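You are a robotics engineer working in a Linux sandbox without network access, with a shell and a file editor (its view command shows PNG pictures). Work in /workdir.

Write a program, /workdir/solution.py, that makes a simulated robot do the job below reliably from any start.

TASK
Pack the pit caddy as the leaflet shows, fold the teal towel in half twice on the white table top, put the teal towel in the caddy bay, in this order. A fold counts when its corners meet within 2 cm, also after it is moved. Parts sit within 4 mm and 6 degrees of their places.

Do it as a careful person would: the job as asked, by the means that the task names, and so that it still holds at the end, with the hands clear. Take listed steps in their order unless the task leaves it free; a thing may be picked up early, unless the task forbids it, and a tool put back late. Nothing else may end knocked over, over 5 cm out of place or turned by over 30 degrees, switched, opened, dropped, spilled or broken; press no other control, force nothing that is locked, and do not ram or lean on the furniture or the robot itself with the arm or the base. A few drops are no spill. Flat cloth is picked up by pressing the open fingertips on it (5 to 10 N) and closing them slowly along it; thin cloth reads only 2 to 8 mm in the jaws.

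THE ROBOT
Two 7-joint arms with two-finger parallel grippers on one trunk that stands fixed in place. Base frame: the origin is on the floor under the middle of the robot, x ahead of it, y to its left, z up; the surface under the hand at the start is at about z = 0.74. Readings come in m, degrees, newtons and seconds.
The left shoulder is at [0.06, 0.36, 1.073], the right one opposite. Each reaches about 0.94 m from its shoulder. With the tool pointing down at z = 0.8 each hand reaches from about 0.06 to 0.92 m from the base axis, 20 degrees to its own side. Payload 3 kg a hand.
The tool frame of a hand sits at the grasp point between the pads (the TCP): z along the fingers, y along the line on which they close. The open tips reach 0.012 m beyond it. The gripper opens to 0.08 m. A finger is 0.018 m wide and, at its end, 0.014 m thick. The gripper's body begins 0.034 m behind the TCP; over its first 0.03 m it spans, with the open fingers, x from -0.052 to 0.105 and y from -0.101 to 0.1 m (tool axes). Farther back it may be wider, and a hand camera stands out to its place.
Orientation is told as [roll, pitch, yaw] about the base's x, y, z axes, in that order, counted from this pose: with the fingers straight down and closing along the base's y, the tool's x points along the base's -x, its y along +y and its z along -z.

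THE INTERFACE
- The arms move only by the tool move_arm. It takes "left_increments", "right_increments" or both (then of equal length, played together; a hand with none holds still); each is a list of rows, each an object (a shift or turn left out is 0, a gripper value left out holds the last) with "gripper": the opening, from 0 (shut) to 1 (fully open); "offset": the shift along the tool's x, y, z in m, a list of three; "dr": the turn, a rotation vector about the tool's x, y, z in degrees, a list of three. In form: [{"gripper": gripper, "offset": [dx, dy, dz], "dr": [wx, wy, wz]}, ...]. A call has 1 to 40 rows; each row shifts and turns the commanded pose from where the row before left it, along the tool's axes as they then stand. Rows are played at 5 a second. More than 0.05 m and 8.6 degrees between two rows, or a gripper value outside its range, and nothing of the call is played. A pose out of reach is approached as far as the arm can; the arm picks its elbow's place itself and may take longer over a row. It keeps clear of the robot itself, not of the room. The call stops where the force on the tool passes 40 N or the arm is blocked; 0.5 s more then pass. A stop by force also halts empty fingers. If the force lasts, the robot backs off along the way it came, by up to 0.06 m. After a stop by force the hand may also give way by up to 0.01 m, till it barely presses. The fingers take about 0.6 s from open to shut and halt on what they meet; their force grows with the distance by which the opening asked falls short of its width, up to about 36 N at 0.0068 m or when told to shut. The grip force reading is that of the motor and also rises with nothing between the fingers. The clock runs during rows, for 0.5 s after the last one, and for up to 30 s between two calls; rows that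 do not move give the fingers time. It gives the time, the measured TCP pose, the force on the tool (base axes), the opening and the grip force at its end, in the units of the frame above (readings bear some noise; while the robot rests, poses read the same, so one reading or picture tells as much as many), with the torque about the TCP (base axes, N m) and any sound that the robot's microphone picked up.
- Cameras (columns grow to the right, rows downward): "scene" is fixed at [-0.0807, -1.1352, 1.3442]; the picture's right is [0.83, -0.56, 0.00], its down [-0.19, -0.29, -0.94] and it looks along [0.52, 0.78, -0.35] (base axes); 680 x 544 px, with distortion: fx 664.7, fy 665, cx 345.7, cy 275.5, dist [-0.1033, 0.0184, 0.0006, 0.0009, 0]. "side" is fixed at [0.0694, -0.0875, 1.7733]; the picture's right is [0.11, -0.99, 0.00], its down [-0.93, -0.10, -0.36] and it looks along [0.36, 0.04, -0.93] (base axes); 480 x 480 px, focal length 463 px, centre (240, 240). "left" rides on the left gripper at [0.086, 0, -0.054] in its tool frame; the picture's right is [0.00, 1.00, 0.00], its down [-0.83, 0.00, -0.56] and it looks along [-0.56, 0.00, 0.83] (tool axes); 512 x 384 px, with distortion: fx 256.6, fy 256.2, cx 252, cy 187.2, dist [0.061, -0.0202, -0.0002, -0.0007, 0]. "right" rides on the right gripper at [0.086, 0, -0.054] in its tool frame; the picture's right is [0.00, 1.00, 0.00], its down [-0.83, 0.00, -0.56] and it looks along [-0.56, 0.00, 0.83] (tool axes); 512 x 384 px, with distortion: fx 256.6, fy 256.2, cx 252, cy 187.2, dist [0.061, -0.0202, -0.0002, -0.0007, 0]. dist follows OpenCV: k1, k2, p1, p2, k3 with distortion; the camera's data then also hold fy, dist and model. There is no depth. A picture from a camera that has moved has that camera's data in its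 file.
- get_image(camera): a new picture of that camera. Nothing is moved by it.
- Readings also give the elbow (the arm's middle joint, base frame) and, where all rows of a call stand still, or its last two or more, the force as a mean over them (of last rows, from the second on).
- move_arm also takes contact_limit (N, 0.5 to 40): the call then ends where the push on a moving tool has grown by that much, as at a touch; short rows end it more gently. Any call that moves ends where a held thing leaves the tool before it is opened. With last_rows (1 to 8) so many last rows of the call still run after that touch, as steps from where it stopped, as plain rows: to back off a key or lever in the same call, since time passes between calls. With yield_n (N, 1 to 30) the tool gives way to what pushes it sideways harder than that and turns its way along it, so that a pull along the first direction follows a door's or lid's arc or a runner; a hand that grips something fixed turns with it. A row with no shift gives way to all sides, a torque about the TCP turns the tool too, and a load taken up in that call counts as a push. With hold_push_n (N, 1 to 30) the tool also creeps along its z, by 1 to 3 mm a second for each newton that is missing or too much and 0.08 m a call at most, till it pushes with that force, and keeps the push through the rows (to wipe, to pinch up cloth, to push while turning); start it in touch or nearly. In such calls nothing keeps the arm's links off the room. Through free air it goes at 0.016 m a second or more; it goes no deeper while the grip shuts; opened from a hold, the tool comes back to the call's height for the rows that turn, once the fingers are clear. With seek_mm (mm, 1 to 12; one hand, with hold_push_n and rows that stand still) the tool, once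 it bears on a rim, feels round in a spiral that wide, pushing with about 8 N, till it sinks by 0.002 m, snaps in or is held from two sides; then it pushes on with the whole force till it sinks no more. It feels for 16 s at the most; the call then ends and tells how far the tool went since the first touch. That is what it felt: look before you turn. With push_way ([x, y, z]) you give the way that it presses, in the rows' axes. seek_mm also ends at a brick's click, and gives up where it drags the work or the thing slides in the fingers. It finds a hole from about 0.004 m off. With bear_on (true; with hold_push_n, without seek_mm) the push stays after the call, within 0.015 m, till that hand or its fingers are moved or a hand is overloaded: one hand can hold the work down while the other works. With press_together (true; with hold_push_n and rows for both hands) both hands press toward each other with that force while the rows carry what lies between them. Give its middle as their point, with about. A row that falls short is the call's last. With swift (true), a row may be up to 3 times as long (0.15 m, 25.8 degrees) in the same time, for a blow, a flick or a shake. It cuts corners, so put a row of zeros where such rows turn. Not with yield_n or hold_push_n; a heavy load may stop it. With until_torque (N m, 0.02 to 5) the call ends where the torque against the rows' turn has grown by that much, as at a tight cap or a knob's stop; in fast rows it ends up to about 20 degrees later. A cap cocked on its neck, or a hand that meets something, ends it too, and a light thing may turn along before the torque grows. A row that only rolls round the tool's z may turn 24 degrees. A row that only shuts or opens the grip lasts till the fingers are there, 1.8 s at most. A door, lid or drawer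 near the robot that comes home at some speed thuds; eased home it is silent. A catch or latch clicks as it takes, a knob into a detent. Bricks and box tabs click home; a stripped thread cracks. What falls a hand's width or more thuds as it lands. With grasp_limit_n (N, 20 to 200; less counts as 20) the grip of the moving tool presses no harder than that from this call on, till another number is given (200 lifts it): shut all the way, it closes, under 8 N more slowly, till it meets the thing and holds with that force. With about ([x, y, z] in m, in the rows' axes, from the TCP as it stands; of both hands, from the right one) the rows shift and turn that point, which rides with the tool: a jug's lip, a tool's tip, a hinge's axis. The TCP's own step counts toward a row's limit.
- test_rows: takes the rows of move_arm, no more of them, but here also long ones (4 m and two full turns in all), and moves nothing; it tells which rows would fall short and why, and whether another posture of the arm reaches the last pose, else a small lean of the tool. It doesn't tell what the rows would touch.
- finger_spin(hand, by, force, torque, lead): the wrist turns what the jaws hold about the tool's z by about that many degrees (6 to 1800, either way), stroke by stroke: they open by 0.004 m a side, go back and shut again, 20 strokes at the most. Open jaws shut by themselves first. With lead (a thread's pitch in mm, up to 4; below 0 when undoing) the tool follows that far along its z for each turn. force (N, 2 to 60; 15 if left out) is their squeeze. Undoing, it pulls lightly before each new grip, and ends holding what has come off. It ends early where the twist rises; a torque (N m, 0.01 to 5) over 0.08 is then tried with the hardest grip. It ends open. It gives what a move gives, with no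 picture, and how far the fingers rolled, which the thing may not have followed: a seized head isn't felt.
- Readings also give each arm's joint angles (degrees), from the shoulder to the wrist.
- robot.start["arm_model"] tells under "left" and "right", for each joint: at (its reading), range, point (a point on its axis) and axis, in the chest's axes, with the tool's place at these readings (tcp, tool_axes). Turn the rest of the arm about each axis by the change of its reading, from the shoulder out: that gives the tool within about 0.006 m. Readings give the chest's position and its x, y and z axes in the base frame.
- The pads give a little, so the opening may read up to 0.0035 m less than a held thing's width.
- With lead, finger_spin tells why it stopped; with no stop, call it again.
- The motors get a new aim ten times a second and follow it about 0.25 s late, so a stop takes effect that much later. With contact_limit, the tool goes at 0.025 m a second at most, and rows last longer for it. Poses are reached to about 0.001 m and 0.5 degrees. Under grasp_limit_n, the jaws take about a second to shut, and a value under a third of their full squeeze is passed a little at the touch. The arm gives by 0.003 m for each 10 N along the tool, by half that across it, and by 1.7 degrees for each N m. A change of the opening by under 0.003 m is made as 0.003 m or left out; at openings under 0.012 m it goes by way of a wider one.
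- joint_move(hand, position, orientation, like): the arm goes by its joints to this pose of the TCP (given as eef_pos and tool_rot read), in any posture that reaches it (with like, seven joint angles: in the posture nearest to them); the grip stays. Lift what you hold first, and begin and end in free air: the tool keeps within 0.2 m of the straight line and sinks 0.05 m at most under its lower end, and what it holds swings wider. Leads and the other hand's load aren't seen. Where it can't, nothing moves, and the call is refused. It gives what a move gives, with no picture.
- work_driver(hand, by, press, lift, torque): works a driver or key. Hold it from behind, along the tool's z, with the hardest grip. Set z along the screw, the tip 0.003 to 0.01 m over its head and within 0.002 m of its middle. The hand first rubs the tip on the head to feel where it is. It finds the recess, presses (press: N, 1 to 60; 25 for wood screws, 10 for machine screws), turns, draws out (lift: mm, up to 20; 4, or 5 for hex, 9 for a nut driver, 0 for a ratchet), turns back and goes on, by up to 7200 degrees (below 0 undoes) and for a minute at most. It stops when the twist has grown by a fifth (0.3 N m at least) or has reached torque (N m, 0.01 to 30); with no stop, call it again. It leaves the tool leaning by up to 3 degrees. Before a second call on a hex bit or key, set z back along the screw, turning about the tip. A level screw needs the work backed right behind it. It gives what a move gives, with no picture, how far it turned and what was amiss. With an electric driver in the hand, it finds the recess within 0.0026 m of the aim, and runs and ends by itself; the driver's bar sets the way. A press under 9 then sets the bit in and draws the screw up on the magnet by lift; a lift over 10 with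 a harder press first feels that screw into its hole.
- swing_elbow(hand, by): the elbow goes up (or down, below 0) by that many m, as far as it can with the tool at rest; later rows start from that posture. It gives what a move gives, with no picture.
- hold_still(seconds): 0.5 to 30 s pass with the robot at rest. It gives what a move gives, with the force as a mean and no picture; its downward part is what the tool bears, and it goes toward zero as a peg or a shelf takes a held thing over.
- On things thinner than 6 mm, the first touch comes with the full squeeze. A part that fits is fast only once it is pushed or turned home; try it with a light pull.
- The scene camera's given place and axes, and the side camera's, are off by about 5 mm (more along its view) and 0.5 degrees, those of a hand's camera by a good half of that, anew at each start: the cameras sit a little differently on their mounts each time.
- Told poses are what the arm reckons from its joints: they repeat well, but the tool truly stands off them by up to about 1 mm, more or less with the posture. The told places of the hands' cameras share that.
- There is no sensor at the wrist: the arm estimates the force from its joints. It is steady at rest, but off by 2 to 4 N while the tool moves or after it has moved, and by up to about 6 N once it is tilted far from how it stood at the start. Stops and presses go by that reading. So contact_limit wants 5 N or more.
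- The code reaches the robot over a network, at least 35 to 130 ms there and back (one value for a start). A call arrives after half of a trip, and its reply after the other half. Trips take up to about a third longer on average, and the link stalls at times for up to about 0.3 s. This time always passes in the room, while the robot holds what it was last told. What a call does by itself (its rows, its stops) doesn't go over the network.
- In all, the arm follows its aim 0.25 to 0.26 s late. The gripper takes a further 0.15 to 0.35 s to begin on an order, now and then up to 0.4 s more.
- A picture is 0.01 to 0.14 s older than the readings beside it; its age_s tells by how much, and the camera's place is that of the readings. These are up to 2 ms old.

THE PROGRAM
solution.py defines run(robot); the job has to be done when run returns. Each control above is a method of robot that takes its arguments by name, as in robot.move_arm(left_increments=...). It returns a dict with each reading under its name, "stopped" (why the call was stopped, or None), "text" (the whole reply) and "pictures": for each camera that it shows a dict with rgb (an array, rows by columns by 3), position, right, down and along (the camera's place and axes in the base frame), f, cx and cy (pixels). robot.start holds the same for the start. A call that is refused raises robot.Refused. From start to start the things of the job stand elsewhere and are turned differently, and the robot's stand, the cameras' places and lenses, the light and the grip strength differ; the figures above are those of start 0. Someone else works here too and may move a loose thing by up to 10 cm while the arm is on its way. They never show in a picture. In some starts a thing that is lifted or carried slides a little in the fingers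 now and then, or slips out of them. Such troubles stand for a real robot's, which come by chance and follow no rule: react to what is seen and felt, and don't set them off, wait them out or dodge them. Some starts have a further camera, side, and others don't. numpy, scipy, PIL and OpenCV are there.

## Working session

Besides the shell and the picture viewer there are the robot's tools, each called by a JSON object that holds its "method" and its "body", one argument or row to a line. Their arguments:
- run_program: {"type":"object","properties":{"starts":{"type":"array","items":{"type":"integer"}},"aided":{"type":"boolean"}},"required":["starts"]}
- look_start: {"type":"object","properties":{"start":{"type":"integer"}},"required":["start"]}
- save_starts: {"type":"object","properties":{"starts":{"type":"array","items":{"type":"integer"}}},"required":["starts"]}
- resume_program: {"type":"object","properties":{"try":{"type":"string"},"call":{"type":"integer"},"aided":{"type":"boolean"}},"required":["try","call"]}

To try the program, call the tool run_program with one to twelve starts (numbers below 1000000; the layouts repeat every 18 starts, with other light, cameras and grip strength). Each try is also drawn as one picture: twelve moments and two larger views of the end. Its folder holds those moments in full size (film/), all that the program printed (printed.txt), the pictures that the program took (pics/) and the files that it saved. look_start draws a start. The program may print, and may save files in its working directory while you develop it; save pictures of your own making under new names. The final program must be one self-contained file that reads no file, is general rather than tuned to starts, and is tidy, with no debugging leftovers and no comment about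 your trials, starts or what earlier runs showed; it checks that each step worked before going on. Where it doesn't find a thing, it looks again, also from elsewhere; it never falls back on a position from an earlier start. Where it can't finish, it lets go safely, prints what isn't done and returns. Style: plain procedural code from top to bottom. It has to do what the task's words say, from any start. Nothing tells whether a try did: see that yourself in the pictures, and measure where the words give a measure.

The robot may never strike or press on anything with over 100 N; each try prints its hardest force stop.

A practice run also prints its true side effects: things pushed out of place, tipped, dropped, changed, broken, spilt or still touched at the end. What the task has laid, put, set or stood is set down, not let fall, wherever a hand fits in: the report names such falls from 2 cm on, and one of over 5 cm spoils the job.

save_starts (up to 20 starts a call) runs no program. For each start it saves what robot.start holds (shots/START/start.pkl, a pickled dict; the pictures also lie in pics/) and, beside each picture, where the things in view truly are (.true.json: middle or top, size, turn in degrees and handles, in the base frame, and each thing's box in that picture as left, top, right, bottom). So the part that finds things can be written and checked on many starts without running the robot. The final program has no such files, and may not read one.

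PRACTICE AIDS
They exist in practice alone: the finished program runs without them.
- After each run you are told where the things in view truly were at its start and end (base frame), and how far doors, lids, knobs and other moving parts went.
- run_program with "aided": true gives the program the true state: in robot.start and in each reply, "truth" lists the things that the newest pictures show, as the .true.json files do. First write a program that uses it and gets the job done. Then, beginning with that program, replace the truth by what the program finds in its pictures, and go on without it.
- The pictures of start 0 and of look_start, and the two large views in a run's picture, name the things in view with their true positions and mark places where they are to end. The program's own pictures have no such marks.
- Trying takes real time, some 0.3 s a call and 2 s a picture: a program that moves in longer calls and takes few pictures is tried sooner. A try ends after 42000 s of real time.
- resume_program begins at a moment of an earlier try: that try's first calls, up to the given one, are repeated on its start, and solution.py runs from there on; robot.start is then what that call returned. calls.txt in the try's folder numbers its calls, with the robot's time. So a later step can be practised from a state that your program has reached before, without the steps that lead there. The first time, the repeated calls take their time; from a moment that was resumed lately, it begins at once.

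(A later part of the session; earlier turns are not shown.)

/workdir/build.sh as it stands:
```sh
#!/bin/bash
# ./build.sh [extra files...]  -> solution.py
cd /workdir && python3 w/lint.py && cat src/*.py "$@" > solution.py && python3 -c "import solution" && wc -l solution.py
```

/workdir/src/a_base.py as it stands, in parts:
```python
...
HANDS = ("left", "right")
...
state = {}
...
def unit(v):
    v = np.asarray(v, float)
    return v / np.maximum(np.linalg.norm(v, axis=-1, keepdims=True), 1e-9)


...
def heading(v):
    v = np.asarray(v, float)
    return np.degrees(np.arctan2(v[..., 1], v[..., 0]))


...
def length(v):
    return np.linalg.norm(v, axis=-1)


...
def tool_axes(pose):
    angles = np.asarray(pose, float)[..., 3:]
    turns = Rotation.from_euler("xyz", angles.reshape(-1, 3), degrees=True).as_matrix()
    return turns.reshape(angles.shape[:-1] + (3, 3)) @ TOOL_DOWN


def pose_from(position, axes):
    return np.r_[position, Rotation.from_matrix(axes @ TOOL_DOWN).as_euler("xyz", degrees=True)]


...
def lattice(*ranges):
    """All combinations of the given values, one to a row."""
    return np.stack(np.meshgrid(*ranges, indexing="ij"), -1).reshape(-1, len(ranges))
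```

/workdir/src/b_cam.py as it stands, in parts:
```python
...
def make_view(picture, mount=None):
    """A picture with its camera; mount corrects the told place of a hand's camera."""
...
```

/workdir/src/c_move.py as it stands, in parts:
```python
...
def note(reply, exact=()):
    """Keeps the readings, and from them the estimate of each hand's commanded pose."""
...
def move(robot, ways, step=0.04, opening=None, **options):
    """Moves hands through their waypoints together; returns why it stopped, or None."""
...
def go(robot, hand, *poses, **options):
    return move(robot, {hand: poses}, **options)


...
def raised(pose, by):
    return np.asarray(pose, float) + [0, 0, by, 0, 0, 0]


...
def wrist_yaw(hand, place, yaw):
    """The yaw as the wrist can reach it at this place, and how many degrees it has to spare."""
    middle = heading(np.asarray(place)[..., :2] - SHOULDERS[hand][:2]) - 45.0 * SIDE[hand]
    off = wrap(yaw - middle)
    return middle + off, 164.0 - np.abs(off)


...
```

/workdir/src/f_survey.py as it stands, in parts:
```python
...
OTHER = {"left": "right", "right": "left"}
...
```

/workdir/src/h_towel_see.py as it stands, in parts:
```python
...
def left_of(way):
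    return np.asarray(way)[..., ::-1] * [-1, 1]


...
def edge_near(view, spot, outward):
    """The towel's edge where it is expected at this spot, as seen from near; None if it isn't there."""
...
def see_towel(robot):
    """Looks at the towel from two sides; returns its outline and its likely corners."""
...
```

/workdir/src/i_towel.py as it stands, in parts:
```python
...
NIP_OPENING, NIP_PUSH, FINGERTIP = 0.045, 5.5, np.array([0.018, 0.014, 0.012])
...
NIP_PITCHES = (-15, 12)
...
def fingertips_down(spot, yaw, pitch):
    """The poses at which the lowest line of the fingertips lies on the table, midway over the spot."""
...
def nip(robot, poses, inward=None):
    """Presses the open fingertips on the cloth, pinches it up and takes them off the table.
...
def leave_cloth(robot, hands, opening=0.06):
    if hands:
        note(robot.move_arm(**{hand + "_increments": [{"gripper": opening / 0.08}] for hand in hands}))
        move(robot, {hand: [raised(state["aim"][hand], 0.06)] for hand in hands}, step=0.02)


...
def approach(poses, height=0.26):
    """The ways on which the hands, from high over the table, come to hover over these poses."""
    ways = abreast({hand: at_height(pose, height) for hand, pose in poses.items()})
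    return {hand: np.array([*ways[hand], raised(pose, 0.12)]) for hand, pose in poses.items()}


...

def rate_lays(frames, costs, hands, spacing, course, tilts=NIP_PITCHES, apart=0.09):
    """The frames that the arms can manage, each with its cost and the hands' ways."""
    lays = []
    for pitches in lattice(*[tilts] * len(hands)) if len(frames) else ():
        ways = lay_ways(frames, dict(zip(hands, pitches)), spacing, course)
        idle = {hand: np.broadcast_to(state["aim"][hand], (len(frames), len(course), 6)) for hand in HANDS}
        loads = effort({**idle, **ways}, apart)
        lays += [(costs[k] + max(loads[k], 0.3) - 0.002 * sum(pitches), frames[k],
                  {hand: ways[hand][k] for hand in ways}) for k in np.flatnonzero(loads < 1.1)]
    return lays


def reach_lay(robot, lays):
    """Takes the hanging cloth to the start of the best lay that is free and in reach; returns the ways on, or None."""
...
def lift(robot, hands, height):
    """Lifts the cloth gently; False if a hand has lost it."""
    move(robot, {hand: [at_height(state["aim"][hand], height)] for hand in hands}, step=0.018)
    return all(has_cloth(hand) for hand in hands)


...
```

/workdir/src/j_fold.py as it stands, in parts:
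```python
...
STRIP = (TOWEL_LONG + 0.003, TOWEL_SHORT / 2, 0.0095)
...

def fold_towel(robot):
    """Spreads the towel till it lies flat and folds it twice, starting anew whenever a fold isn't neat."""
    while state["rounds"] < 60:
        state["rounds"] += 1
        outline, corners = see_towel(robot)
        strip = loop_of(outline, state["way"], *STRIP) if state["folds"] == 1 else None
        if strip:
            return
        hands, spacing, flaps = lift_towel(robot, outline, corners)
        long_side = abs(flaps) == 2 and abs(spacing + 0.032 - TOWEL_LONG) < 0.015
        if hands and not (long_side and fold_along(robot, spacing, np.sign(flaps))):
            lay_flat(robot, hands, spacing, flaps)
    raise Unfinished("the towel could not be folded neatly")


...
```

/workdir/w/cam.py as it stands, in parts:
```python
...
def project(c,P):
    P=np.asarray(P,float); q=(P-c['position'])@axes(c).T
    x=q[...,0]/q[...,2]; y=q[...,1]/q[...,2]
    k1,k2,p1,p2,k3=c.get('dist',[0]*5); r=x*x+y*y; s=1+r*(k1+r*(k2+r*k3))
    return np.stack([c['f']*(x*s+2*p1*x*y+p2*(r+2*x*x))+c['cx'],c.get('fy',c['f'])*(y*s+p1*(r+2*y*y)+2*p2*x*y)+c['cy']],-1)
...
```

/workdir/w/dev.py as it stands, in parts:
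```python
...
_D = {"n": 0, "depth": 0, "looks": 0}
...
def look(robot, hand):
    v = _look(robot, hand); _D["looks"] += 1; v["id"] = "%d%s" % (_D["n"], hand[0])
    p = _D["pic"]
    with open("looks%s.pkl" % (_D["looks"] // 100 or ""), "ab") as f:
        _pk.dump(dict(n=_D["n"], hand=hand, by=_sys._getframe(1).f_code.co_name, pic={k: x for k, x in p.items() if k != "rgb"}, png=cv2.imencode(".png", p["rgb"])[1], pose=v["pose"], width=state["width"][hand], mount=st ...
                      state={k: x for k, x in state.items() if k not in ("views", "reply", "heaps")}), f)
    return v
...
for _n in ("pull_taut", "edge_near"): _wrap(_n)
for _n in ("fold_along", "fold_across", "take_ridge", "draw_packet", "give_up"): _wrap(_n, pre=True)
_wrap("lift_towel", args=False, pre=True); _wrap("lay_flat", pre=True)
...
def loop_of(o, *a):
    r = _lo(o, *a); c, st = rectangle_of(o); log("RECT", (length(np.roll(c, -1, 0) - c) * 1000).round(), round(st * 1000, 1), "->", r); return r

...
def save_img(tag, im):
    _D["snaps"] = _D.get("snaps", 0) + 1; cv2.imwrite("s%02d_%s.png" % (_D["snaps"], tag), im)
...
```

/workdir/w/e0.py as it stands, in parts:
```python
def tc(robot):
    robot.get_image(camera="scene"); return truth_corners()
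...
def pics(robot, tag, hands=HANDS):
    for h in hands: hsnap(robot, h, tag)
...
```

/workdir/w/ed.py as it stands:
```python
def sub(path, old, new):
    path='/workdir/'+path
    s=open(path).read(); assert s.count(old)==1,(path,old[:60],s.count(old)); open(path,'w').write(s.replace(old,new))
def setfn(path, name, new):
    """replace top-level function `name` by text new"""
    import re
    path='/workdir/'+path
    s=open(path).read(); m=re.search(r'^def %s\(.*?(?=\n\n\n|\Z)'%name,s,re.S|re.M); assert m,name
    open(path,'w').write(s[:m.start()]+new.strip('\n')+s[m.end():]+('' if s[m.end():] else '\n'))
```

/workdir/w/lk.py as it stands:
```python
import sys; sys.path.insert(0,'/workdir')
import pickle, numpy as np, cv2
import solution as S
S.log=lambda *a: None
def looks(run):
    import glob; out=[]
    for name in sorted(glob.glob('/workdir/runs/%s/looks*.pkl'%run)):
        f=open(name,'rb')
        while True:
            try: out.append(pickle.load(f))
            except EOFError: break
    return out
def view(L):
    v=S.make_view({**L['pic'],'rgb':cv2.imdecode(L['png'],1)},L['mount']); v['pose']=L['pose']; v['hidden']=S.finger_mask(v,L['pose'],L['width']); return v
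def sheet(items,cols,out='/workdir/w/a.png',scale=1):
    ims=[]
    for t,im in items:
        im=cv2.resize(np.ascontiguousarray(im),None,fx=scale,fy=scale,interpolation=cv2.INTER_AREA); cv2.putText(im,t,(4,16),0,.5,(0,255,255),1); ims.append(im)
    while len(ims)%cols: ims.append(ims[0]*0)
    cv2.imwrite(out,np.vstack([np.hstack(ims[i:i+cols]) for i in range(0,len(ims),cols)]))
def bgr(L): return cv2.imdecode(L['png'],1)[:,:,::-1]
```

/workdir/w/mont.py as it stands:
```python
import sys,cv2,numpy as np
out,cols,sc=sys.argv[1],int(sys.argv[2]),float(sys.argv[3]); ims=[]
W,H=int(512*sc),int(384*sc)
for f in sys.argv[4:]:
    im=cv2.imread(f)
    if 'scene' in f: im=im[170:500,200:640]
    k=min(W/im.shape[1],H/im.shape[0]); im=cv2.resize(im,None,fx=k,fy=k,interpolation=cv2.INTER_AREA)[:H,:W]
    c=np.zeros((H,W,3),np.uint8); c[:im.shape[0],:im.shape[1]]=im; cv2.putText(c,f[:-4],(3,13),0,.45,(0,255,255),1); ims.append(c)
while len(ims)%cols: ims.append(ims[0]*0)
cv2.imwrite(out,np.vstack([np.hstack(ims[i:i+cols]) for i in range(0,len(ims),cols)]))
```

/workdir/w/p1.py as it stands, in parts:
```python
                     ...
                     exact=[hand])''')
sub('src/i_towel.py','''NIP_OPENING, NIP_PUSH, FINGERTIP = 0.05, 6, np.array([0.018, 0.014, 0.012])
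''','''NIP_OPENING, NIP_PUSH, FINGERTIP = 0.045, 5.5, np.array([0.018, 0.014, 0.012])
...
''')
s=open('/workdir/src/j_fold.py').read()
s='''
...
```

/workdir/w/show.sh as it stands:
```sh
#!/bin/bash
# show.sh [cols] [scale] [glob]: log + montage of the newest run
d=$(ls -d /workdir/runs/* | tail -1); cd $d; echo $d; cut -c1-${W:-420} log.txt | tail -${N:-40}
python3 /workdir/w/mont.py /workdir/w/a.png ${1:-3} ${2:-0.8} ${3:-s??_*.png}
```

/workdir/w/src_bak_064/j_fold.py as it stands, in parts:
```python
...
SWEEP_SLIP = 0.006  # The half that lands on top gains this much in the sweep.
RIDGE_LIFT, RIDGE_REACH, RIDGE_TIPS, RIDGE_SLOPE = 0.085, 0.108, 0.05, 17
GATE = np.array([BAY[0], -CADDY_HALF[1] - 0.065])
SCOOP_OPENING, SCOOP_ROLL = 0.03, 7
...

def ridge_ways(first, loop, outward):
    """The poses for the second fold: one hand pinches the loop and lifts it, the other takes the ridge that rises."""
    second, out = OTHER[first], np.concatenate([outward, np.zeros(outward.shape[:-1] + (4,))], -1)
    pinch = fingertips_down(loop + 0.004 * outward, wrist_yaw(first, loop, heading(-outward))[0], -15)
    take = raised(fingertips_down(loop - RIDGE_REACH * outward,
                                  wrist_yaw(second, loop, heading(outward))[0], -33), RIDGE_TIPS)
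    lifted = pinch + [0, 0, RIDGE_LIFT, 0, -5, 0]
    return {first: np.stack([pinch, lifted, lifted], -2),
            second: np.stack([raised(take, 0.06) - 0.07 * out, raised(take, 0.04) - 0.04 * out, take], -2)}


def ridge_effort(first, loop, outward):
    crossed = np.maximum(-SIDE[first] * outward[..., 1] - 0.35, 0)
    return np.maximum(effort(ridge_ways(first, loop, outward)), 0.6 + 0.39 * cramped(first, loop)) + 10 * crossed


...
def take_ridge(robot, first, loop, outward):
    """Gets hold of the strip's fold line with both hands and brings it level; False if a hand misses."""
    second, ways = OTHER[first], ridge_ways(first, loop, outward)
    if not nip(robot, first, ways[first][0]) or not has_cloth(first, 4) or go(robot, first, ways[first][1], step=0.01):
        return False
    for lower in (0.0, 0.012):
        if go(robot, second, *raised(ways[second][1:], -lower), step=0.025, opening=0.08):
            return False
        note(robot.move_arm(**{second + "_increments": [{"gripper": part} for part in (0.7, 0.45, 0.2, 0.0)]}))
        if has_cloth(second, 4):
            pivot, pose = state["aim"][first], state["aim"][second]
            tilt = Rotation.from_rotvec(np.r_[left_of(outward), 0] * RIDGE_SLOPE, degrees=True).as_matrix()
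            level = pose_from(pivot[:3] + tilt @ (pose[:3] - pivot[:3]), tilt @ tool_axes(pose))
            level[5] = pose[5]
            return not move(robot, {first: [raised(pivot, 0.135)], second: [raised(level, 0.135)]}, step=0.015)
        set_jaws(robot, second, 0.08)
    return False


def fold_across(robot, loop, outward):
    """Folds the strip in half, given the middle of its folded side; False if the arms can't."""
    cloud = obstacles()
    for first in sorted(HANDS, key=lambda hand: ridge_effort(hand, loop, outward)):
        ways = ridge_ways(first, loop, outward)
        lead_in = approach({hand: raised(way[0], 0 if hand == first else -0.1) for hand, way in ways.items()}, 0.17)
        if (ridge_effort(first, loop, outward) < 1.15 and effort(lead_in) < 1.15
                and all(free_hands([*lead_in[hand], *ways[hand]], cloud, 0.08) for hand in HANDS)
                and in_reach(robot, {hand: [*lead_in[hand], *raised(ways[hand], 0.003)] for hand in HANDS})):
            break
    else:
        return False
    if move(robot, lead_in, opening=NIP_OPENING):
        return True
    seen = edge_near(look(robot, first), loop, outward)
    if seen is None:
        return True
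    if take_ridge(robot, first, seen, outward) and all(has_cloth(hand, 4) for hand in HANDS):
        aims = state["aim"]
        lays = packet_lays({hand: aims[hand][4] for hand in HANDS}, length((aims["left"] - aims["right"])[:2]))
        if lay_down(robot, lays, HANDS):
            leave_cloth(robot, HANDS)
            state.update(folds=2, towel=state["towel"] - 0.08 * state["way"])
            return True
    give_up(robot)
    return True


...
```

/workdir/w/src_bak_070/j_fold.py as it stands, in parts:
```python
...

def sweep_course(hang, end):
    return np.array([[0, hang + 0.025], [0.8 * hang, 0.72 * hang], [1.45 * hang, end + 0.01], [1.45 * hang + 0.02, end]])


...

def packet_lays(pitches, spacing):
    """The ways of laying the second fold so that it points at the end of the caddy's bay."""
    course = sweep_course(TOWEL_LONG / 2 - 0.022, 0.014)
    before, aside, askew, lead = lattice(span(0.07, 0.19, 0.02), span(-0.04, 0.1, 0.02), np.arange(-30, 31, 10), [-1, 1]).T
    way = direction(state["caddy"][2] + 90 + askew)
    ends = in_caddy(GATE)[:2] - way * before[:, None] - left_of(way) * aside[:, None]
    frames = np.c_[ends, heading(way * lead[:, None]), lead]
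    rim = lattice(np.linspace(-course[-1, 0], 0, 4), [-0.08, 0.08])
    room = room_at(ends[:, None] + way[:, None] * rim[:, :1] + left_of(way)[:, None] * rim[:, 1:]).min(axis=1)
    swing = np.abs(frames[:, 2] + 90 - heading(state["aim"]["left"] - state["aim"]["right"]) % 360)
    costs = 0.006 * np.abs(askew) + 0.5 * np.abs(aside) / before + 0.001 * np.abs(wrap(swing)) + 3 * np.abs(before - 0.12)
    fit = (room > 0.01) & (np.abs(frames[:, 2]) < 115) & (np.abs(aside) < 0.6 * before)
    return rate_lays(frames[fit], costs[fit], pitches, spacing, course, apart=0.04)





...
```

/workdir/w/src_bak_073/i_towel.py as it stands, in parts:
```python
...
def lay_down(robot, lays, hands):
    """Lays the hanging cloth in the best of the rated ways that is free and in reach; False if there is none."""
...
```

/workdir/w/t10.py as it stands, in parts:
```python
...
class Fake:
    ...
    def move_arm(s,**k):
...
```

View /workdir/w/a.png

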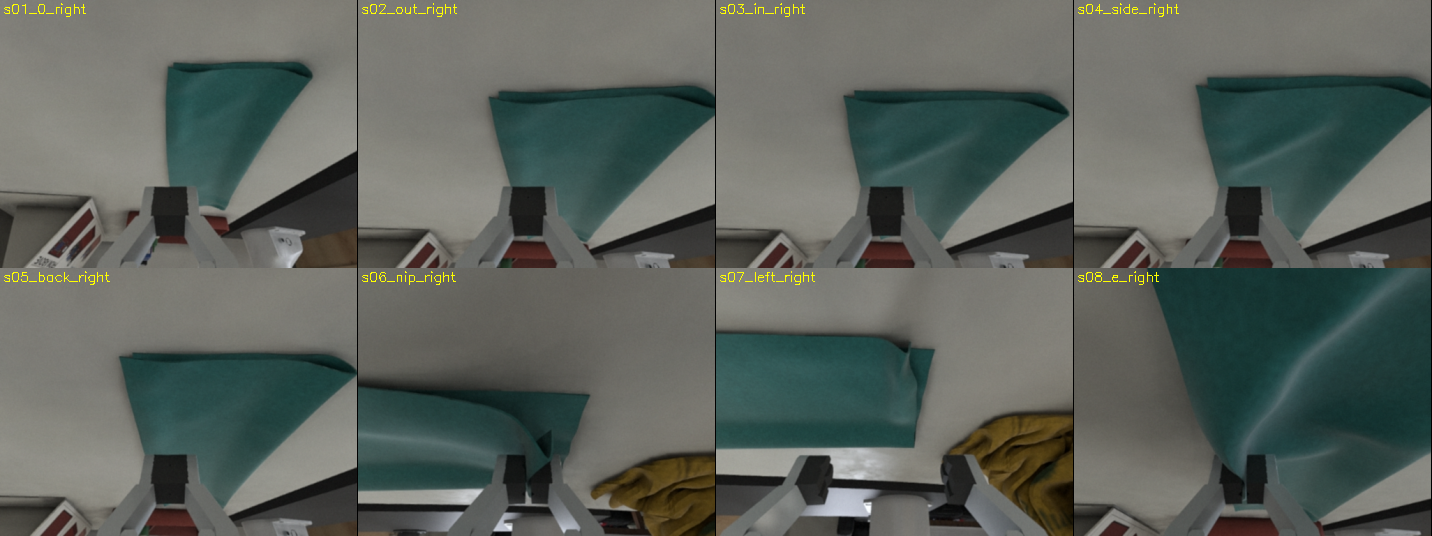

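```bash
cd /workdir
cd w; cat t16.py | head -50; grep " move " ../runs/075_start27/log.txt | cut -c1-200 | head -8
```

```text
from lk import *
for run in sys.argv[1:]:
    A=looks(run); Ls=[L for L in A if L['by']=='look_from' and L['state'].get('folds')==2]; n=-99
    for L in Ls:
        tc=np.array([t for t in L['truth'] if 'towel' in t['name']][0]['own_corners']); w=L['state']['way']
        if L['n']-n>40:
            B=[l for l in A if l['by']=='fold_across' and l['n']<L['n']][-1]; sc=np.array([t for t in B['truth'] if 'towel' in t['name']][0]['own_corners']); sw=B['state']['way']
            order=[0,1,2,3] if tc[:2,2].sum()<tc[2:,2].sum() else [2,3,0,1]; a=-(tc[:,:2]@w); order=order if a[order[0]]<a[order[1]] else [order[1],order[0],order[3],order[2]]
            s=sc[order]; e=S.unit(s[1,:2]-s[2,:2])
            print(run,'strip: z',np.round((s[:,2]-.74)*1000),'top-bottom along (outward)',np.round(1000*np.array([(s[0]-s[1])[:2]@e,-(s[3]-s[2])[:2]@e])),'across',np.round(-1000*np.array([(s[0]-s[1])[:2]@sw,(s[3]-s[2])[:2]@sw])),'len',np.round(1000*S.length(s[[0,1]]-s[[3,2]])))
        n=L['n']; t=tc[order]-tc[order[3]]
        print('     ',np.round(-t[:3,:2]@w*1000),np.round(t[:3,:2]@S.left_of(w)*1000),'z',np.round((tc[order,2]-.74)*1000))
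   8  870.9 move None [] [r, [ 0.5097 -0.2293  0.7563], [-4.1  0.9  3.4], 0, [-0.15 -0.23 -0.14], [  0.2 -14.8 102.2]]
  14  876.1 move None [] [r, [ 0.4999 -0.2324  0.7562], [-0.1  2.4  1.7], 0, [-0.11 -0.06 -0.05], [  0.  -14.7 102.3]]
  20  881.4 move None [] [r, [ 0.4965 -0.2224  0.7566], [-0.9 -0.3  2.3], 0, [ 0.11 -0.15  0.02], [  0.1 -14.7 102.3]]
  26  886.5 move None [] [r, [ 0.4985 -0.2318  0.7566], [-1.   1.6  2.2], 0, [ 0.01 -0.05 -0.08], [  0.3 -14.9 102.2]]
  33  894.5  move None [] [r, [ 0.5044 -0.2451  0.7587], [-1.9  0.7  0.4], 0.0451]
  34  896.1  move None [] [r, [ 0.5044 -0.2445  0.7563], [-3.7  0.3  4.6], 0.0028, [ 0.2  -0.36 -0.1 ], [   0.1  -15.3 -168.1]]
  49  914.4  move None [] [r, [ 0.4938 -0.1337  0.7587], [-1.3  1.9  0. ], 0.0448]
  50  916.0  move None [] [r, [ 0.4949 -0.1346  0.7557], [ 0.5 -0.6  5.3], 0.0022, [-0.1   0.06  0.04], [ -0.3 -14.8 101.9]]
```

```bash
cd /workdir/w; cat t17.py; cat t18.py; cat lk.py
```

```text
from lk import *
for run in sys.argv[1:]:
    A=looks(run)
    see=[(a,b) for a,b in zip(A,A[1:]) if a['by']==b['by']=='<listcomp>' and a['hand']=='left' and b['hand']=='right' or (a['by']==b['by']=='see_towel' and a['hand']=='left')]
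    for L in [l for l in A if l['by']=='fold_along' and l['hand']=='left']:
        before=[p for p in see if p[1]['n']<L['n']][-1]; after=[p for p in see if p[0]['n']>L['n']]
        if not after: continue
        after=after[0]; S.state.update(before[0]['state'])
        o=S.towel_outline([view(l) for l in before],*S.work_area()); e=S.clean_edge(o,S.state['way'])
        if e is None: print(run,L['n'],'none'); continue
        miss=[S.length(o-c).min()*1000 for c in e]
        ahead=S.unit(e[1]-e[0]); al,dp=(o-e[0])@ahead,(o-e[0])@S.left_of(ahead)
        far=[dp[(dp>.15)&(abs(al-a)<.01)].max(initial=0)*1000 for a in (.02,.06,.195,.33,.37)]
        tc=np.array([t for t in after[0]['truth'] if 'towel' in t['name']][0]['own_corners'])
        S.state.update(after[0]['state']); o2=S.towel_outline([view(l) for l in after],*S.work_area()); c,st=S.rectangle_of(o2)
        print(run[4:],L['n'],'miss',np.round(miss),'far',np.round(far),'gaps',np.round(S.length(tc[[0,2]]-tc[[1,3]])*1000),'stray %.1f'%(st*1000),np.round(S.length(np.roll(c,-1,0)-c)*1000),np.round(S.length(o2[:,None]-c).min(0)*1000))
from lk import *
import re
items=[]
for run in sys.argv[1:]:
    A=looks(run); Ls=[L for L in A if L['by']=='look_from' and L['state'].get('folds')==2]; n=-99
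    for L in Ls:
        if L['n']-n>40:
            S.state.update(L['state']); v=view(L); tc=np.array([t for t in L['truth'] if 'towel' in t['name']][0]['own_corners']); w=L['state']['way']
            o=S.towel_outline([v],*S.work_area(),height=.004); m=S.centre_of(o); res=.00085
            lo,hi=m-[.105,.13],m+[.105,.13]; im=S.plane_img(v,lo,hi,res); im=np.uint8(np.clip(im*1.5,0,255))
            order=np.argsort(tc[:,2])
            for k,p in enumerate(tc): 
                q=(int((hi[1]-p[1])/res),int((hi[0]-p[0])/res)); cv2.circle(im,q,2,[(0,0,255),(0,160,255),(255,0,0),(255,0,255)][k],-1)
            cv2.putText(im,'%s/%d g%.0f z%s'%(run[9:],L['n'],1000*S.length(tc[:,None]-tc).max(),np.round((tc[:,2]-.74)*1000).astype(int)),(3,12),0,.42,(0,0,0),1)
            items.append(('',im[:246,:305]))
        n=L['n']
sheet(items,5)
import sys; sys.path.insert(0,'/workdir')
import pickle, numpy as np, cv2
import solution as S
S.log=lambda *a: None
def looks(run):
    import glob; out=[]
    for name in sorted(glob.glob('/workdir/runs/%s/looks*.pkl'%run)):
        f=open(name,'rb')
        while True:
            try: out.append(pickle.load(f))
            except EOFError: break
    return out
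def view(L):
    v=S.make_view({**L['pic'],'rgb':cv2.imdecode(L['png'],1)},L['mount']); v['pose']=L['pose']; v['hidden']=S.finger_mask(v,L['pose'],L['width']); return v
def sheet(items,cols,out='/workdir/w/a.png',scale=1):
    ims=[]
    for t,im in items:
        im=cv2.resize(np.ascontiguousarray(im),None,fx=scale,fy=scale,interpolation=cv2.INTER_AREA); cv2.putText(im,t,(4,16),0,.5,(0,255,255),1); ims.append(im)
    while len(ims)%cols: ims.append(ims[0]*0)
    cv2.imwrite(out,np.vstack([np.hstack(ims[i:i+cols]) for i in range(0,len(ims),cols)]))
def bgr(L): return cv2.imdecode(L['png'],1)[:,:,::-1]
```

```bash
cd /workdir/w; R=$(ls ../runs | grep "^064"); timeout 500 python3 t16.py $R | cut -c5-; timeout 500 python3 t18.py $R
```

```text
start21 strip: z [7. 3. 1. 3.] top-bottom along (outward) [ 6. -9.] across [-17.   8.] len [391. 394.]
  [-1. 18. 19.] [ 3. 16. 11.] z [1. 1. 1. 7.]
start21 strip: z [7. 1. 1. 1.] top-bottom along (outward) [-3. -3.] across [-1.  8.] len [390. 396.]
  [-11.  -1.   7.] [3. 7. 6.] z [1. 1. 1. 1.]
start22 strip: z [1. 1. 1. 1.] top-bottom along (outward) [-10.   6.] across [8. 4.] len [391. 394.]
  [-21.   6.   7.] [ 2. 10.  9.] z [1. 1. 2. 3.]
start22 strip: z [10.  1.  1.  1.] top-bottom along (outward) [-7.  8.] across [ -3. -10.] len [390. 389.]
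  [-8. -2.  4.] [2. 4. 6.] z [1. 1. 1. 1.]
start24 strip: z [2. 1. 6. 7.] top-bottom along (outward) [-2. -3.] across [1. 4.] len [389. 393.]
  [-11.   8.   7.] [-11. -19.  -3.] z [1. 1. 8. 8.]
start26 strip: z [12.  9.  1. 15.] top-bottom along (outward) [ 4. -2.] across [ 5. -0.] len [393. 392.]
  [-3.  9.  7.] [ -5. -17.   3.] z [ 2.  1.  1. 21.]
start26 strip: z [2. 2. 1. 9.] top-bottom along (outward) [-8. -4.] across [  5. -26.] len [383. 394.]
  [18. 25. 14.] [23. 20. 16.] z [1. 1. 1. 1.]
start27 strip: z [18.  2.  1.  3.] top-bottom along (outward) [-6. -1.] across [-2.  8.] len [387. 394.]
  [ 1. 21. 21.] [15. 22. 14.] z [1. 1. 2. 5.]
start27 strip: z [11.  1.  1.  1.] top-bottom along (outward) [-0. -4.] across [5. 2.] len [389. 393.]
  [-7.  7.  4.] [ 7. 13.  2.] z [1. 1. 1. 2.]
start27 strip: z [15.  1.  1.  1.] top-bottom along (outward) [-5. -1.] across [2. 4.] len [387. 393.]
  [-13.  -2.   2.] [ 0.  3. -0.] z [1. 1. 2. 4.]
  [-10.   1.   3.] [-3.  2. -1.] z [1. 1. 2. 4.]
  [-9. -1. -1.] [-6. -2. -3.] z [5. 5. 6. 8.]
start28 strip: z [14.  1. 13. 14.] top-bottom along (outward) [-10.   4.] across [ 2. 16.] len [381. 386.]
  [-41.  -9.  -3.] [8. 2. 2.] z [ 1.  1. 10. 13.]
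  [-41.  -7.  -3.] [ 0. -2.  2.] z [ 1.  1. 11. 14.]
  [-30.  -8.  -6.] [-1. -5. -1.] z [ 5.  5. 17. 21.]
start32 strip: z [2. 1. 1. 1.] top-bottom along (outward) [-2. -1.] across [2. 5.] len [391. 394.]
  [ 2. 13.  7.] [-11. -15.  -0.] z [1. 1. 1. 2.]
start32 strip: z [5. 4. 1. 3.] top-bottom along (outward) [  8. -14.] across [-5. -0.] len [389. 395.]
  [ 1. 10. 11.] [ -4. -12.  -1.] z [1. 1. 1. 3.]
start7 strip: z [16.  1.  1.  5.] top-bottom along (outward) [-6.  1.] across [1. 3.] len [390. 395.]
  [-22.   3.   3.] [-10.   4.   2.] z [1. 1. 2. 7.]
```

View /workdir/w/a.png

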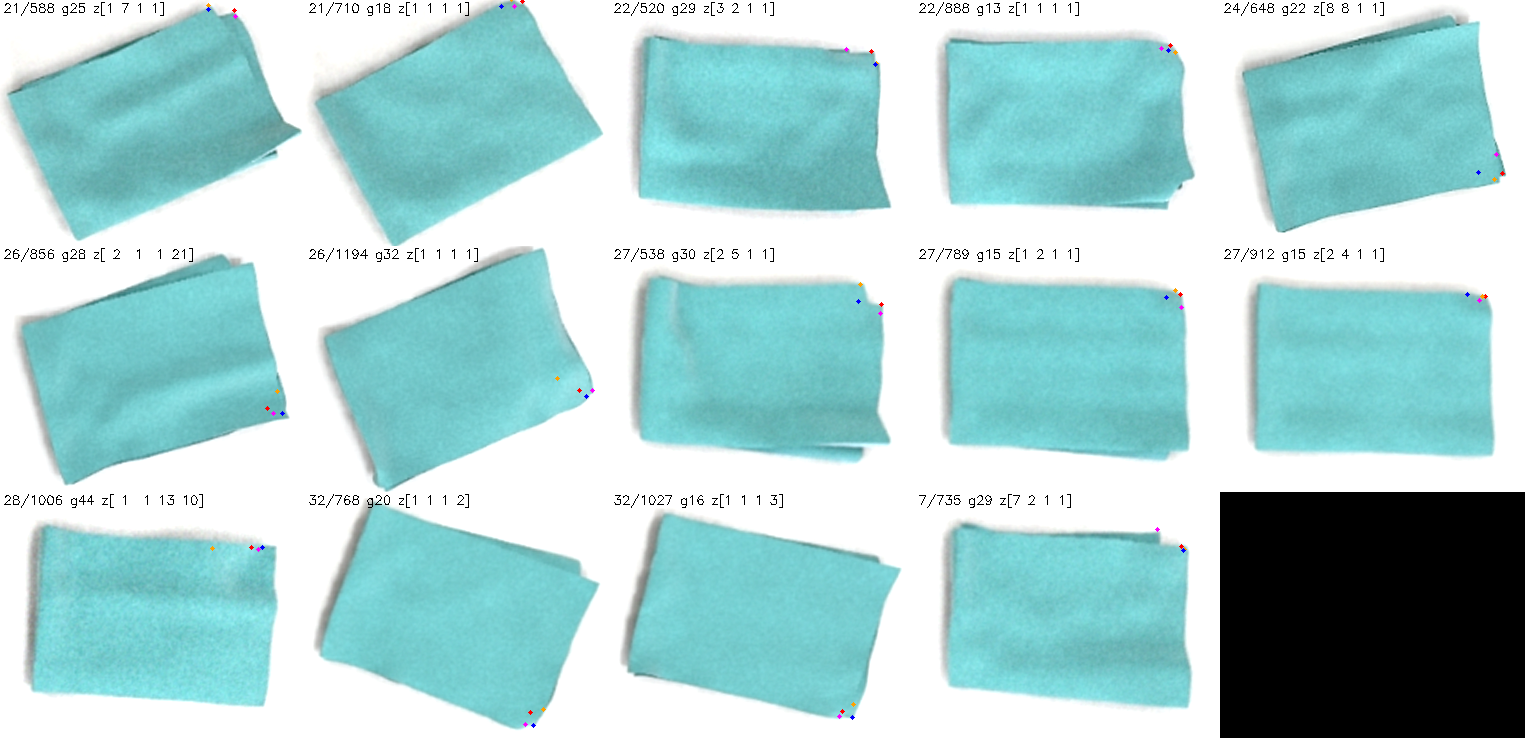

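```bash
cd /workdir
cd w; cat > /tmp/ed2.py <<'E'
from ed import *
old=open('/workdir/w/src_bak_064/j_fold.py').read()
def fn(name):
    import re
    return re.search(r'^def %s\(.*?(?=\n\n\n|\Z)'%name,old,re.S|re.M).group(0)+'\n\n\n'
s=open('/workdir/src/j_fold.py').read()
s=s.replace('def fold_towel', ''.join(map(fn,('sweep_course','ridge_ways','ridge_effort','packet_lays','take_ridge','fold_across')))+'def fold_towel')
s=s.replace("GATE = ","RIDGE_LIFT, RIDGE_REACH, RIDGE_TIPS, RIDGE_SLOPE = 0.085, 0.108, 0.05, 17\nGATE = ")
s=s.replace('''        if lay_down(robot, lays, HANDS):
''','''        ways = reach_lay(robot, lays)
        if ways and not move(robot, ways, step=0.014):
''').replace("nip(robot, first, ways[first][0])","nip(robot, {first: ways[first][0]})")
s=s.replace("rate_lays(frames[fit], costs[fit], pitches, spacing, course, apart=0.04)","rate_lays(frames[fit], costs[fit], HANDS, spacing, course, pitches, apart=0.04)")
s=s.replace("packet_lays({hand: aims[hand][4] for hand in HANDS},","packet_lays([[aims[hand][4]] for hand in HANDS],")
open('/workdir/src/j_fold.py','w').write(s)
sub('src/i_towel.py','tilts=NIP_PITCHES, apart','tilts=(NIP_PITCHES, NIP_PITCHES), apart')
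sub('src/i_towel.py','lattice(*[tilts] * len(hands))','lattice(*tilts[:len(hands)])')
E
PYTHONPATH=. python3 /tmp/ed2.py
cat >> e0.py <<'E'
def rel(robot, tag, first, way=None):
    """corners relative to the ridge hand: along travel, toward the loop hand, up"""
    c = tc(robot); P = state["pose"]; a = unit((P[first] - P[OTHER[first]])[:2]); t = left_of(a) * _D.get("sgn", 1); d = c - P[OTHER[first]][:3]
    q = np.round(np.c_[d[:, :2] @ t, d[:, :2] @ a, d[:, 2]] * 1000).astype(int)
    print("%-7s" % tag, _D["n"], *q, "g%.0f" % (1000 * length(c[:, None] - c).max()), list(state["width"].values())); return c
def crop(robot, tag, at, half=75):
    v = make_view(robot.get_image(camera="scene")["pictures"]["scene"]); u, w = project(v, np.array([at]))[0].astype(int)
    save_img(tag, cv2.resize(v["raw"][max(w - half, 0):w + half, max(u - half * 4 // 3, 0):u + half * 4 // 3, ::-1], (512, 384), interpolation=cv2.INTER_CUBIC))
E
cat > e1.py <<'E'
CKPT = 174
def experiment(robot):
    state.update(way=state["_way"], folds=1)
    o, cs = see_towel(robot); loop, outward = loop_of(o, state["way"], *STRIP[:2], .02)
    first = min(HANDS, key=lambda hand: ridge_effort(hand, loop, outward)); second = OTHER[first]; print(first, loop, outward, ridge_effort(first, loop, outward))
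    ways = ridge_ways(first, loop, outward)
    move(robot, approach({hand: raised(way[0], 0 if hand == first else -0.1) for hand, way in ways.items()}, 0.17), opening=NIP_OPENING)
    loop = edge_near(look(robot, first), loop, outward); ways = ridge_ways(first, loop, outward); t = left_of(outward)
    def tab(tag):
        c = tc(robot); d = c[:, :2] - loop; print("%-7s" % tag, _D["n"], *np.round(np.c_[d @ t, d @ outward, c[:, 2] - .74] * 1000).astype(int), list(state["width"].values()))
    tab("strip"); nip(robot, {first: ways[first][0]}); tab("nip"); pics(robot, "nip", [second])
    go(robot, first, ways[first][1], step=0.01); tab("ridge"); pics(robot, "ridge")
    go(robot, second, *ways[second][1:], step=0.025, opening=0.08); pics(robot, "over", [second]); tab("over")
    note(robot.move_arm(**{second + "_increments": [{"gripper": part} for part in (0.7, 0.45, 0.2, 0.0)]})); pics(robot, "shut", [second]); tab("shut")
    pivot, pose = state["aim"][first], state["aim"][second]
    tilt = Rotation.from_rotvec(np.r_[left_of(outward), 0] * RIDGE_SLOPE, degrees=True).as_matrix()
    level = pose_from(pivot[:3] + tilt @ (pose[:3] - pivot[:3]), tilt @ tool_axes(pose)); level[5] = pose[5]
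    move(robot, {first: [raised(pivot, 0.135)], second: [raised(level, 0.135)]}, step=0.015); rel(robot, "hang", first); pics(robot, "hang"); crop(robot, "hang", state["aim"][first][:3] - [0, 0, .08])
    aims = state["aim"]; print(aims)
    w = reach_lay(robot, packet_lays([[aims[hand][4]] for hand in HANDS], length((aims["left"] - aims["right"])[:2]))); rel(robot, "start", first); print("travel", state["way"] @ left_of(unit((aims[first] - aims[second])[:2])))
    for k in range(3):
        move(robot, {h: w[h][k:k + 1] for h in HANDS}, step=.014); rel(robot, "sweep", first); crop(robot, "sweep", state["aim"][first][:3] - [0, .06, .04])
    leave_cloth(robot, HANDS); rel(robot, "left", first); pics(robot, "left")
E
cd ..; ./build.sh w/dev.py w/exp.py w/e0.py w/e1.py | tail -3
```

```text
undefined set() shadow {('finger_mask', 'block'), ('add', 'shift'), ('project', 'flat'), ('likeness', 'product'), ('fill_seat', 'lift'), ('seat_goal', 'lift'), ('straight_run', 'run'), ('sight_lines', 'flat')}
unused ['on_level', 'clean_edge', 'fold_across'] long lines 13
2438 solution.py
```

{"method": "resume_program", "body": {
  "try": "074_start27",
  "call": 560,
  "aided": true
}}

```text
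start 27: the program ran to its end; ended at 904 s after 49 calls; force stops 0; side effects: none; picture: runs/076_start27/film.png
truly, at the start (base frame, m): white dish wheel middle [0.271, 0.147, 0.752], turned -86.0 degrees; white dish wheel middle [0.394, 0.13, 0.752], turned -109.0 degrees; white dish wheel middle [0.595, 0.062, 0.752], turned -1.0 degrees; white dish wheel middle [0.485, 0.068, 0.752], turned -14.0 degrees; red oil bottle middle [0.324, 0.05, 0.784], turned 107.0 degrees; yellow oil bottle middle [0.343, -0.082, 0.784], turned -135.0 degrees; green oil bottle middle [0.599, 0.227, 0.784], turned -31.0 degrees; purple oil bottle middle [0.398, 0.052, 0.784], turned -70.0 degrees; short race pack middle [0.519, -0.044, 0.788], turned -52.0 degrees; short race pack middle [0.424, -0.026, 0.788], turned -128.0 degrees; teal towel middle [0.687, -0.143, 0.761], its own corners [[0.659, -0.113, 0.741], [0.605, -0.196, 0.743], [0.79, -0.18, 0.741], [0.752, -0.027, 0.754]], 25% lying open; white table top top [0.55, -0.1, 0.74], turned -90.0 degrees; caddy bay top [0.358, 0.33, 0.744], turned -90.0 degrees; pit caddy middle [0.41, 0.33, 0.799], turned -90.0 degrees; leaflet middle [0.736, 0.327, 0.873], turned -90.0 degrees
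truly, at the end (base frame, m): white dish wheel middle [0.503, 0.417, 0.806], turned -85.0 degrees; white dish wheel middle [0.503, 0.418, 0.831], turned 103.0 degrees; white dish wheel middle [0.503, 0.418, 0.781], turned 159.0 degrees; white dish wheel middle [0.503, 0.418, 0.756], turned -143.0 degrees; red oil bottle middle [0.477, 0.358, 0.788], turned 37.0 degrees; yellow oil bottle middle [0.529, 0.358, 0.788], turned 171.0 degrees; green oil bottle middle [0.478, 0.228, 0.788], turned -1.0 degrees; purple oil bottle middle [0.529, 0.228, 0.788], turned -104.0 degrees; short race pack middle [0.503, 0.272, 0.792], turned -90.0 degrees; short race pack middle [0.503, 0.314, 0.792], turned -90.0 degrees; teal towel middle [0.327, -0.071, 0.749], its own corners [[0.234, -0.175, 0.741], [0.426, -0.153, 0.741], [0.405, -0.155, 0.741], [0.332, -0.182, 0.741]], 35% lying open; white table top top [0.55, -0.1, 0.74], turned -90.0 degrees; caddy bay top [0.357, 0.33, 0.744], turned -90.0 degrees; pit caddy middle [0.409, 0.33, 0.799], turned -90.0 degrees; leaflet middle [0.736, 0.327, 0.873], turned -90.0 degrees
left [ 0.3575 -0.086 ] [-0.9767 -0.2148] 0.7557142877467357
strip   10 [ 199 -117    1] [ 196 -121    1] [-195 -120   10] [-196 -118    1] [0.0451, 0.0451]
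nip     15 [ 196 -105    1] [ 190 -109    1] [-185 -104   10] [-193 -106    3] [0.002, 0.0451]
ridge   18 [166 -90   1] [159 -94   2] [-150  -95   10] [-163  -96    4] [0.002, 0.0451]
over    23 [166 -90   1] [159 -94   2] [-150  -95   10] [-163  -96    4] [0.002, 0.0801]
shut    26 [165 -89   1] [155 -96   2] [-150  -96   10] [-163  -96    4] [0.002, 0.0098]
hang    28 [   6  117 -231] [  -8   -3 -188] [ -27    8 -191] [ -30   67 -228] g129 [0.002, 0.0098]
{'left': array([  0.3683,  -0.0834,   0.9739,   0.1367, -19.8738,  12.3579]), 'right': array([  0.4772,  -0.0601,   0.9722,   0.0105, -16.0203, 192.4017])}
start   35 [ -40  105 -210] [ -15   -4 -187] [ -27    6 -192] [ -41   57 -210] g114 [0.002, 0.0098]
travel -0.9999999706818364
sweep   37 [ 112  109 -136] [  91   -4 -136] [  93   -3 -136] [  93   61 -136] g115 [0.002, 0.0098]
sweep   40 [212 147 -37] [161 -30 -37] [167  -8 -37] [195  57 -37] g184 [0.002, 0.0098]
sweep   43 [216 156 -27] [162 -32 -27] [168 -11 -27] [207  57 -27] g195 [0.002, 0.0098]
left    47 [218 154 -88] [163 -31 -88] [168 -11 -88] [208  56 -88] g193 [0.0596, 0.0605]
```

```bash
cd /workdir; N=0 w/show.sh 5 0.62
```

```text
/workdir/runs/076_start27
```

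View /workdir/w/a.png

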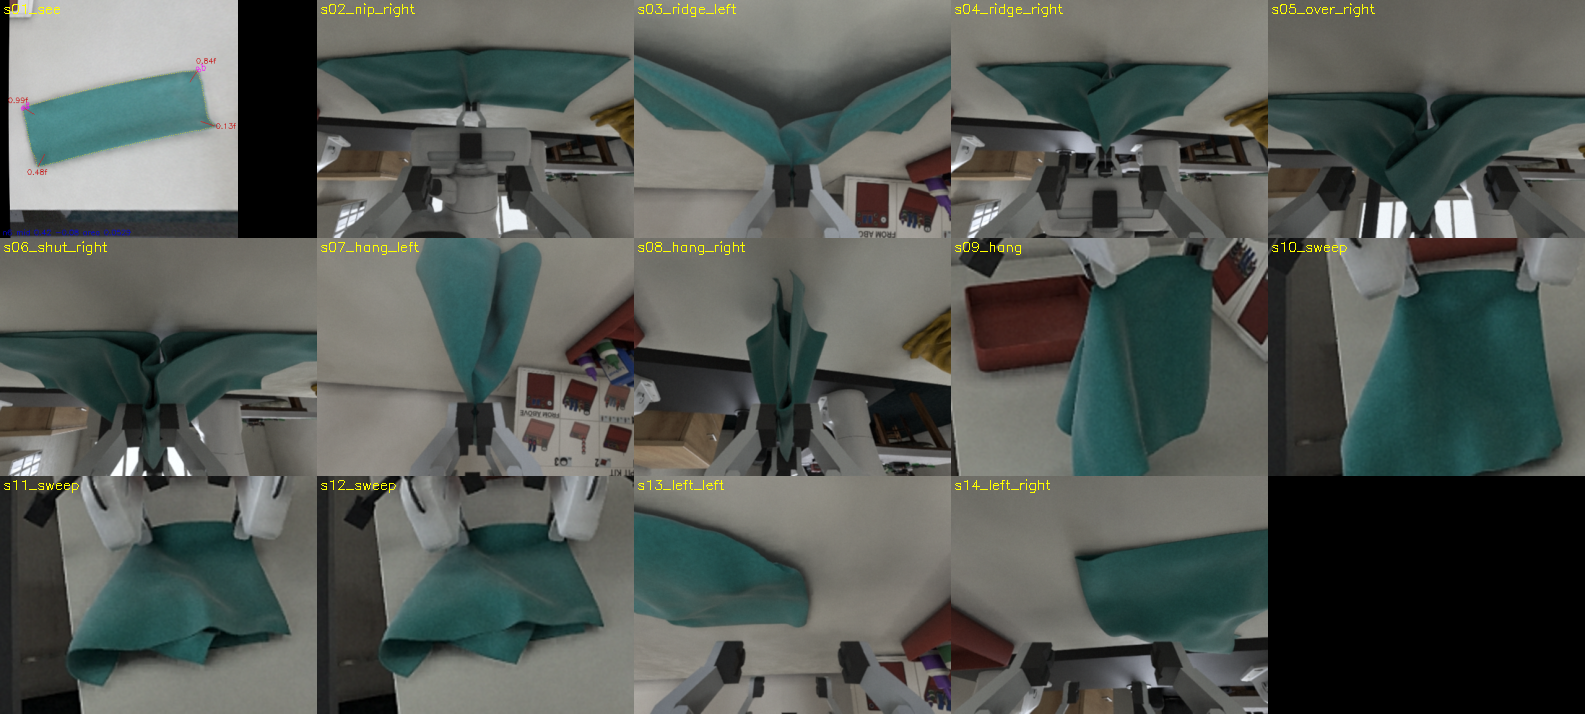

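```bash
cd /workdir/w; cat >> e0.py <<'E'
def tab(robot, tag):
    loop, outward = _D["frame"]; c = tc(robot); d = c[:, :2] - loop; q = np.round(np.c_[d @ left_of(outward), d @ outward, c[:, 2] - .74] * 1000).astype(int)
    print("%-7s" % tag, _D["n"], *q, "len", q[0, 0] - q[3, 0], q[1, 0] - q[2, 0], list(state["width"].values())); return c
def cross_poses(first, m, n, outward, pitch=-15):
    return {first: fingertips_down(m, wrist_yaw(first, m, heading(-outward))[0], pitch), OTHER[first]: fingertips_down(n, wrist_yaw(OTHER[first], n, heading(outward))[0], pitch)}
def finish(robot, first, hang=.17):
    aims = state["aim"]; lift(robot, HANDS, hang + .05); rel(robot, "hang", first); pics(robot, "hang"); crop(robot, "hang", state["aim"][first][:3] - [0, 0, .08])
    w = reach_lay(robot, packet_lays([[aims[hand][4]] for hand in HANDS], length((aims["left"] - aims["right"])[:2]))); rel(robot, "start", first)
    for k in ([0], [1, 2]):
        move(robot, {h: w[h][k] for h in HANDS}, step=.014); rel(robot, "sweep", first); crop(robot, "sweep", state["aim"][first][:3] - [0, .06, .04])
    leave_cloth(robot, HANDS); rel(robot, "left", first); pics(robot, "left")
E
cat > e1.py <<'E'
CKPT = 174
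def experiment(robot):
    loop, outward = _D["frame"] = np.array([0.3575, -0.086]), np.array([-0.9767, -0.2148]); first, second = "left", "right"
    poses = cross_poses(first, loop - .004 * outward, loop - .108 * outward, outward)
    print(move(robot, approach(poses, 0.2), opening=.08)); tab(robot, "strip")
    for k in range(3):
        nip(robot, poses); tab(robot, "nip"); pics(robot, "nip")
        if min(state["width"].values()) > .0035: break
        move(robot, {h: [raised(state["aim"][h], .02)] for h in HANDS}); tab(robot, "up"); pics(robot, "up", [second])
        move(robot, {h: [raised(state["aim"][h], -.015)] for h in HANDS})
        leave_cloth(robot, HANDS, .06); tab(robot, "open"); pics(robot, "open")
    else: return
    finish(robot, first)
E
cd ..; ./build.sh w/dev.py w/exp.py w/e0.py w/e1.py | tail -1
```

```text
2439 solution.py
```

{"method": "resume_program", "body": {
  "try": "074_start27",
  "call": 560,
  "aided": true
}}

```text
start 27: the program ran to its end; ended at 895 s after 32 calls; force stops 0; side effects: none; picture: runs/077_start27/film.png
truly, at the start (base frame, m): white dish wheel middle [0.271, 0.147, 0.752], turned -86.0 degrees; white dish wheel middle [0.394, 0.13, 0.752], turned -109.0 degrees; white dish wheel middle [0.595, 0.062, 0.752], turned -1.0 degrees; white dish wheel middle [0.485, 0.068, 0.752], turned -14.0 degrees; red oil bottle middle [0.324, 0.05, 0.784], turned 107.0 degrees; yellow oil bottle middle [0.343, -0.082, 0.784], turned -135.0 degrees; green oil bottle middle [0.599, 0.227, 0.784], turned -31.0 degrees; purple oil bottle middle [0.398, 0.052, 0.784], turned -70.0 degrees; short race pack middle [0.519, -0.044, 0.788], turned -52.0 degrees; short race pack middle [0.424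, -0.026, 0.788], turned -128.0 degrees; teal towel middle [0.687, -0.143, 0.761], its own corners [[0.659, -0.113, 0.741], [0.605, -0.196, 0.743], [0.79, -0.18, 0.741], [0.752, -0.027, 0.754]], 25% lying open; white table top top [0.55, -0.1, 0.74], turned -90.0 degrees; caddy bay top [0.358, 0.33, 0.744], turned -90.0 degrees; pit caddy middle [0.41, 0.33, 0.799], turned -90.0 degrees; leaflet middle [0.736, 0.327, 0.873], turned -90.0 degrees
truly, at the end (base frame, m): white dish wheel middle [0.503, 0.417, 0.806], turned -85.0 degrees; white dish wheel middle [0.503, 0.418, 0.831], turned 103.0 degrees; white dish wheel middle [0.503, 0.418, 0.781], turned 159.0 degrees; white dish wheel middle [0.503, 0.418, 0.756], turned -143.0 degrees; red oil bottle middle [0.477, 0.358, 0.788], turned 37.0 degrees; yellow oil bottle middle [0.529, 0.358, 0.788], turned 171.0 degrees; green oil bottle middle [0.478, 0.228, 0.788], turned -1.0 degrees; purple oil bottle middle [0.529, 0.228, 0.788], turned -104.0 degrees; short race pack middle [0.503, 0.272, 0.792], turned -90.0 degrees; short race pack middle [0.503, 0.314, 0.792], turned -90.0 degrees; teal towel middle [0.426, -0.07, 0.743], its own corners [[0.524, -0.253, 0.741], [0.528, -0.249, 0.741], [0.443, 0.132, 0.75], [0.44, 0.133, 0.741]], 50% lying open; white table top top [0.55, -0.1, 0.74], turned -90.0 degrees; caddy bay top [0.357, 0.33, 0.744], turned -90.0 degrees; pit caddy middle [0.409, 0.33, 0.799], turned -90.0 degrees; leaflet middle [0.736, 0.327, 0.873], turned -90.0 degrees
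out of reach
strip   4 [ 199 -127    1] [ 196 -132    1] [-195 -130   10] [-196 -128    1] len 395 391 [0.0801, 0.0801]
nip     7 [ 199 -127    1] [ 196 -132    1] [-195 -130   10] [-196 -128    1] len 395 391 [0.0801, 0.0801]
hang    12 [ 187  -41 -220] [ 183  -45 -220] [-201   23 -211] [-202   26 -220] g395 [0.0801, 0.0801]
start   21 [ -79   11 -211] [ -78   16 -211] [ 293  136 -202] [ 296  134 -211] g395 [0.0801, 0.0801]
sweep   23 [-218   11 -137] [-216   16 -137] [ 155  137 -128] [ 158  134 -137] g395 [0.0801, 0.0801]
sweep   26 [-350   13  -27] [-349   18  -27] [ 23 136 -18] [ 26 134 -27] g395 [0.0801, 0.0801]
left    30 [-350   12  -87] [-349   17  -87] [ 23 136 -78] [ 25 134 -87] g395 [0.0599, 0.0599]
```

```bash
cd /workdir; N=0 w/show.sh 5 0.62
```

```text
/workdir/runs/077_start27
```

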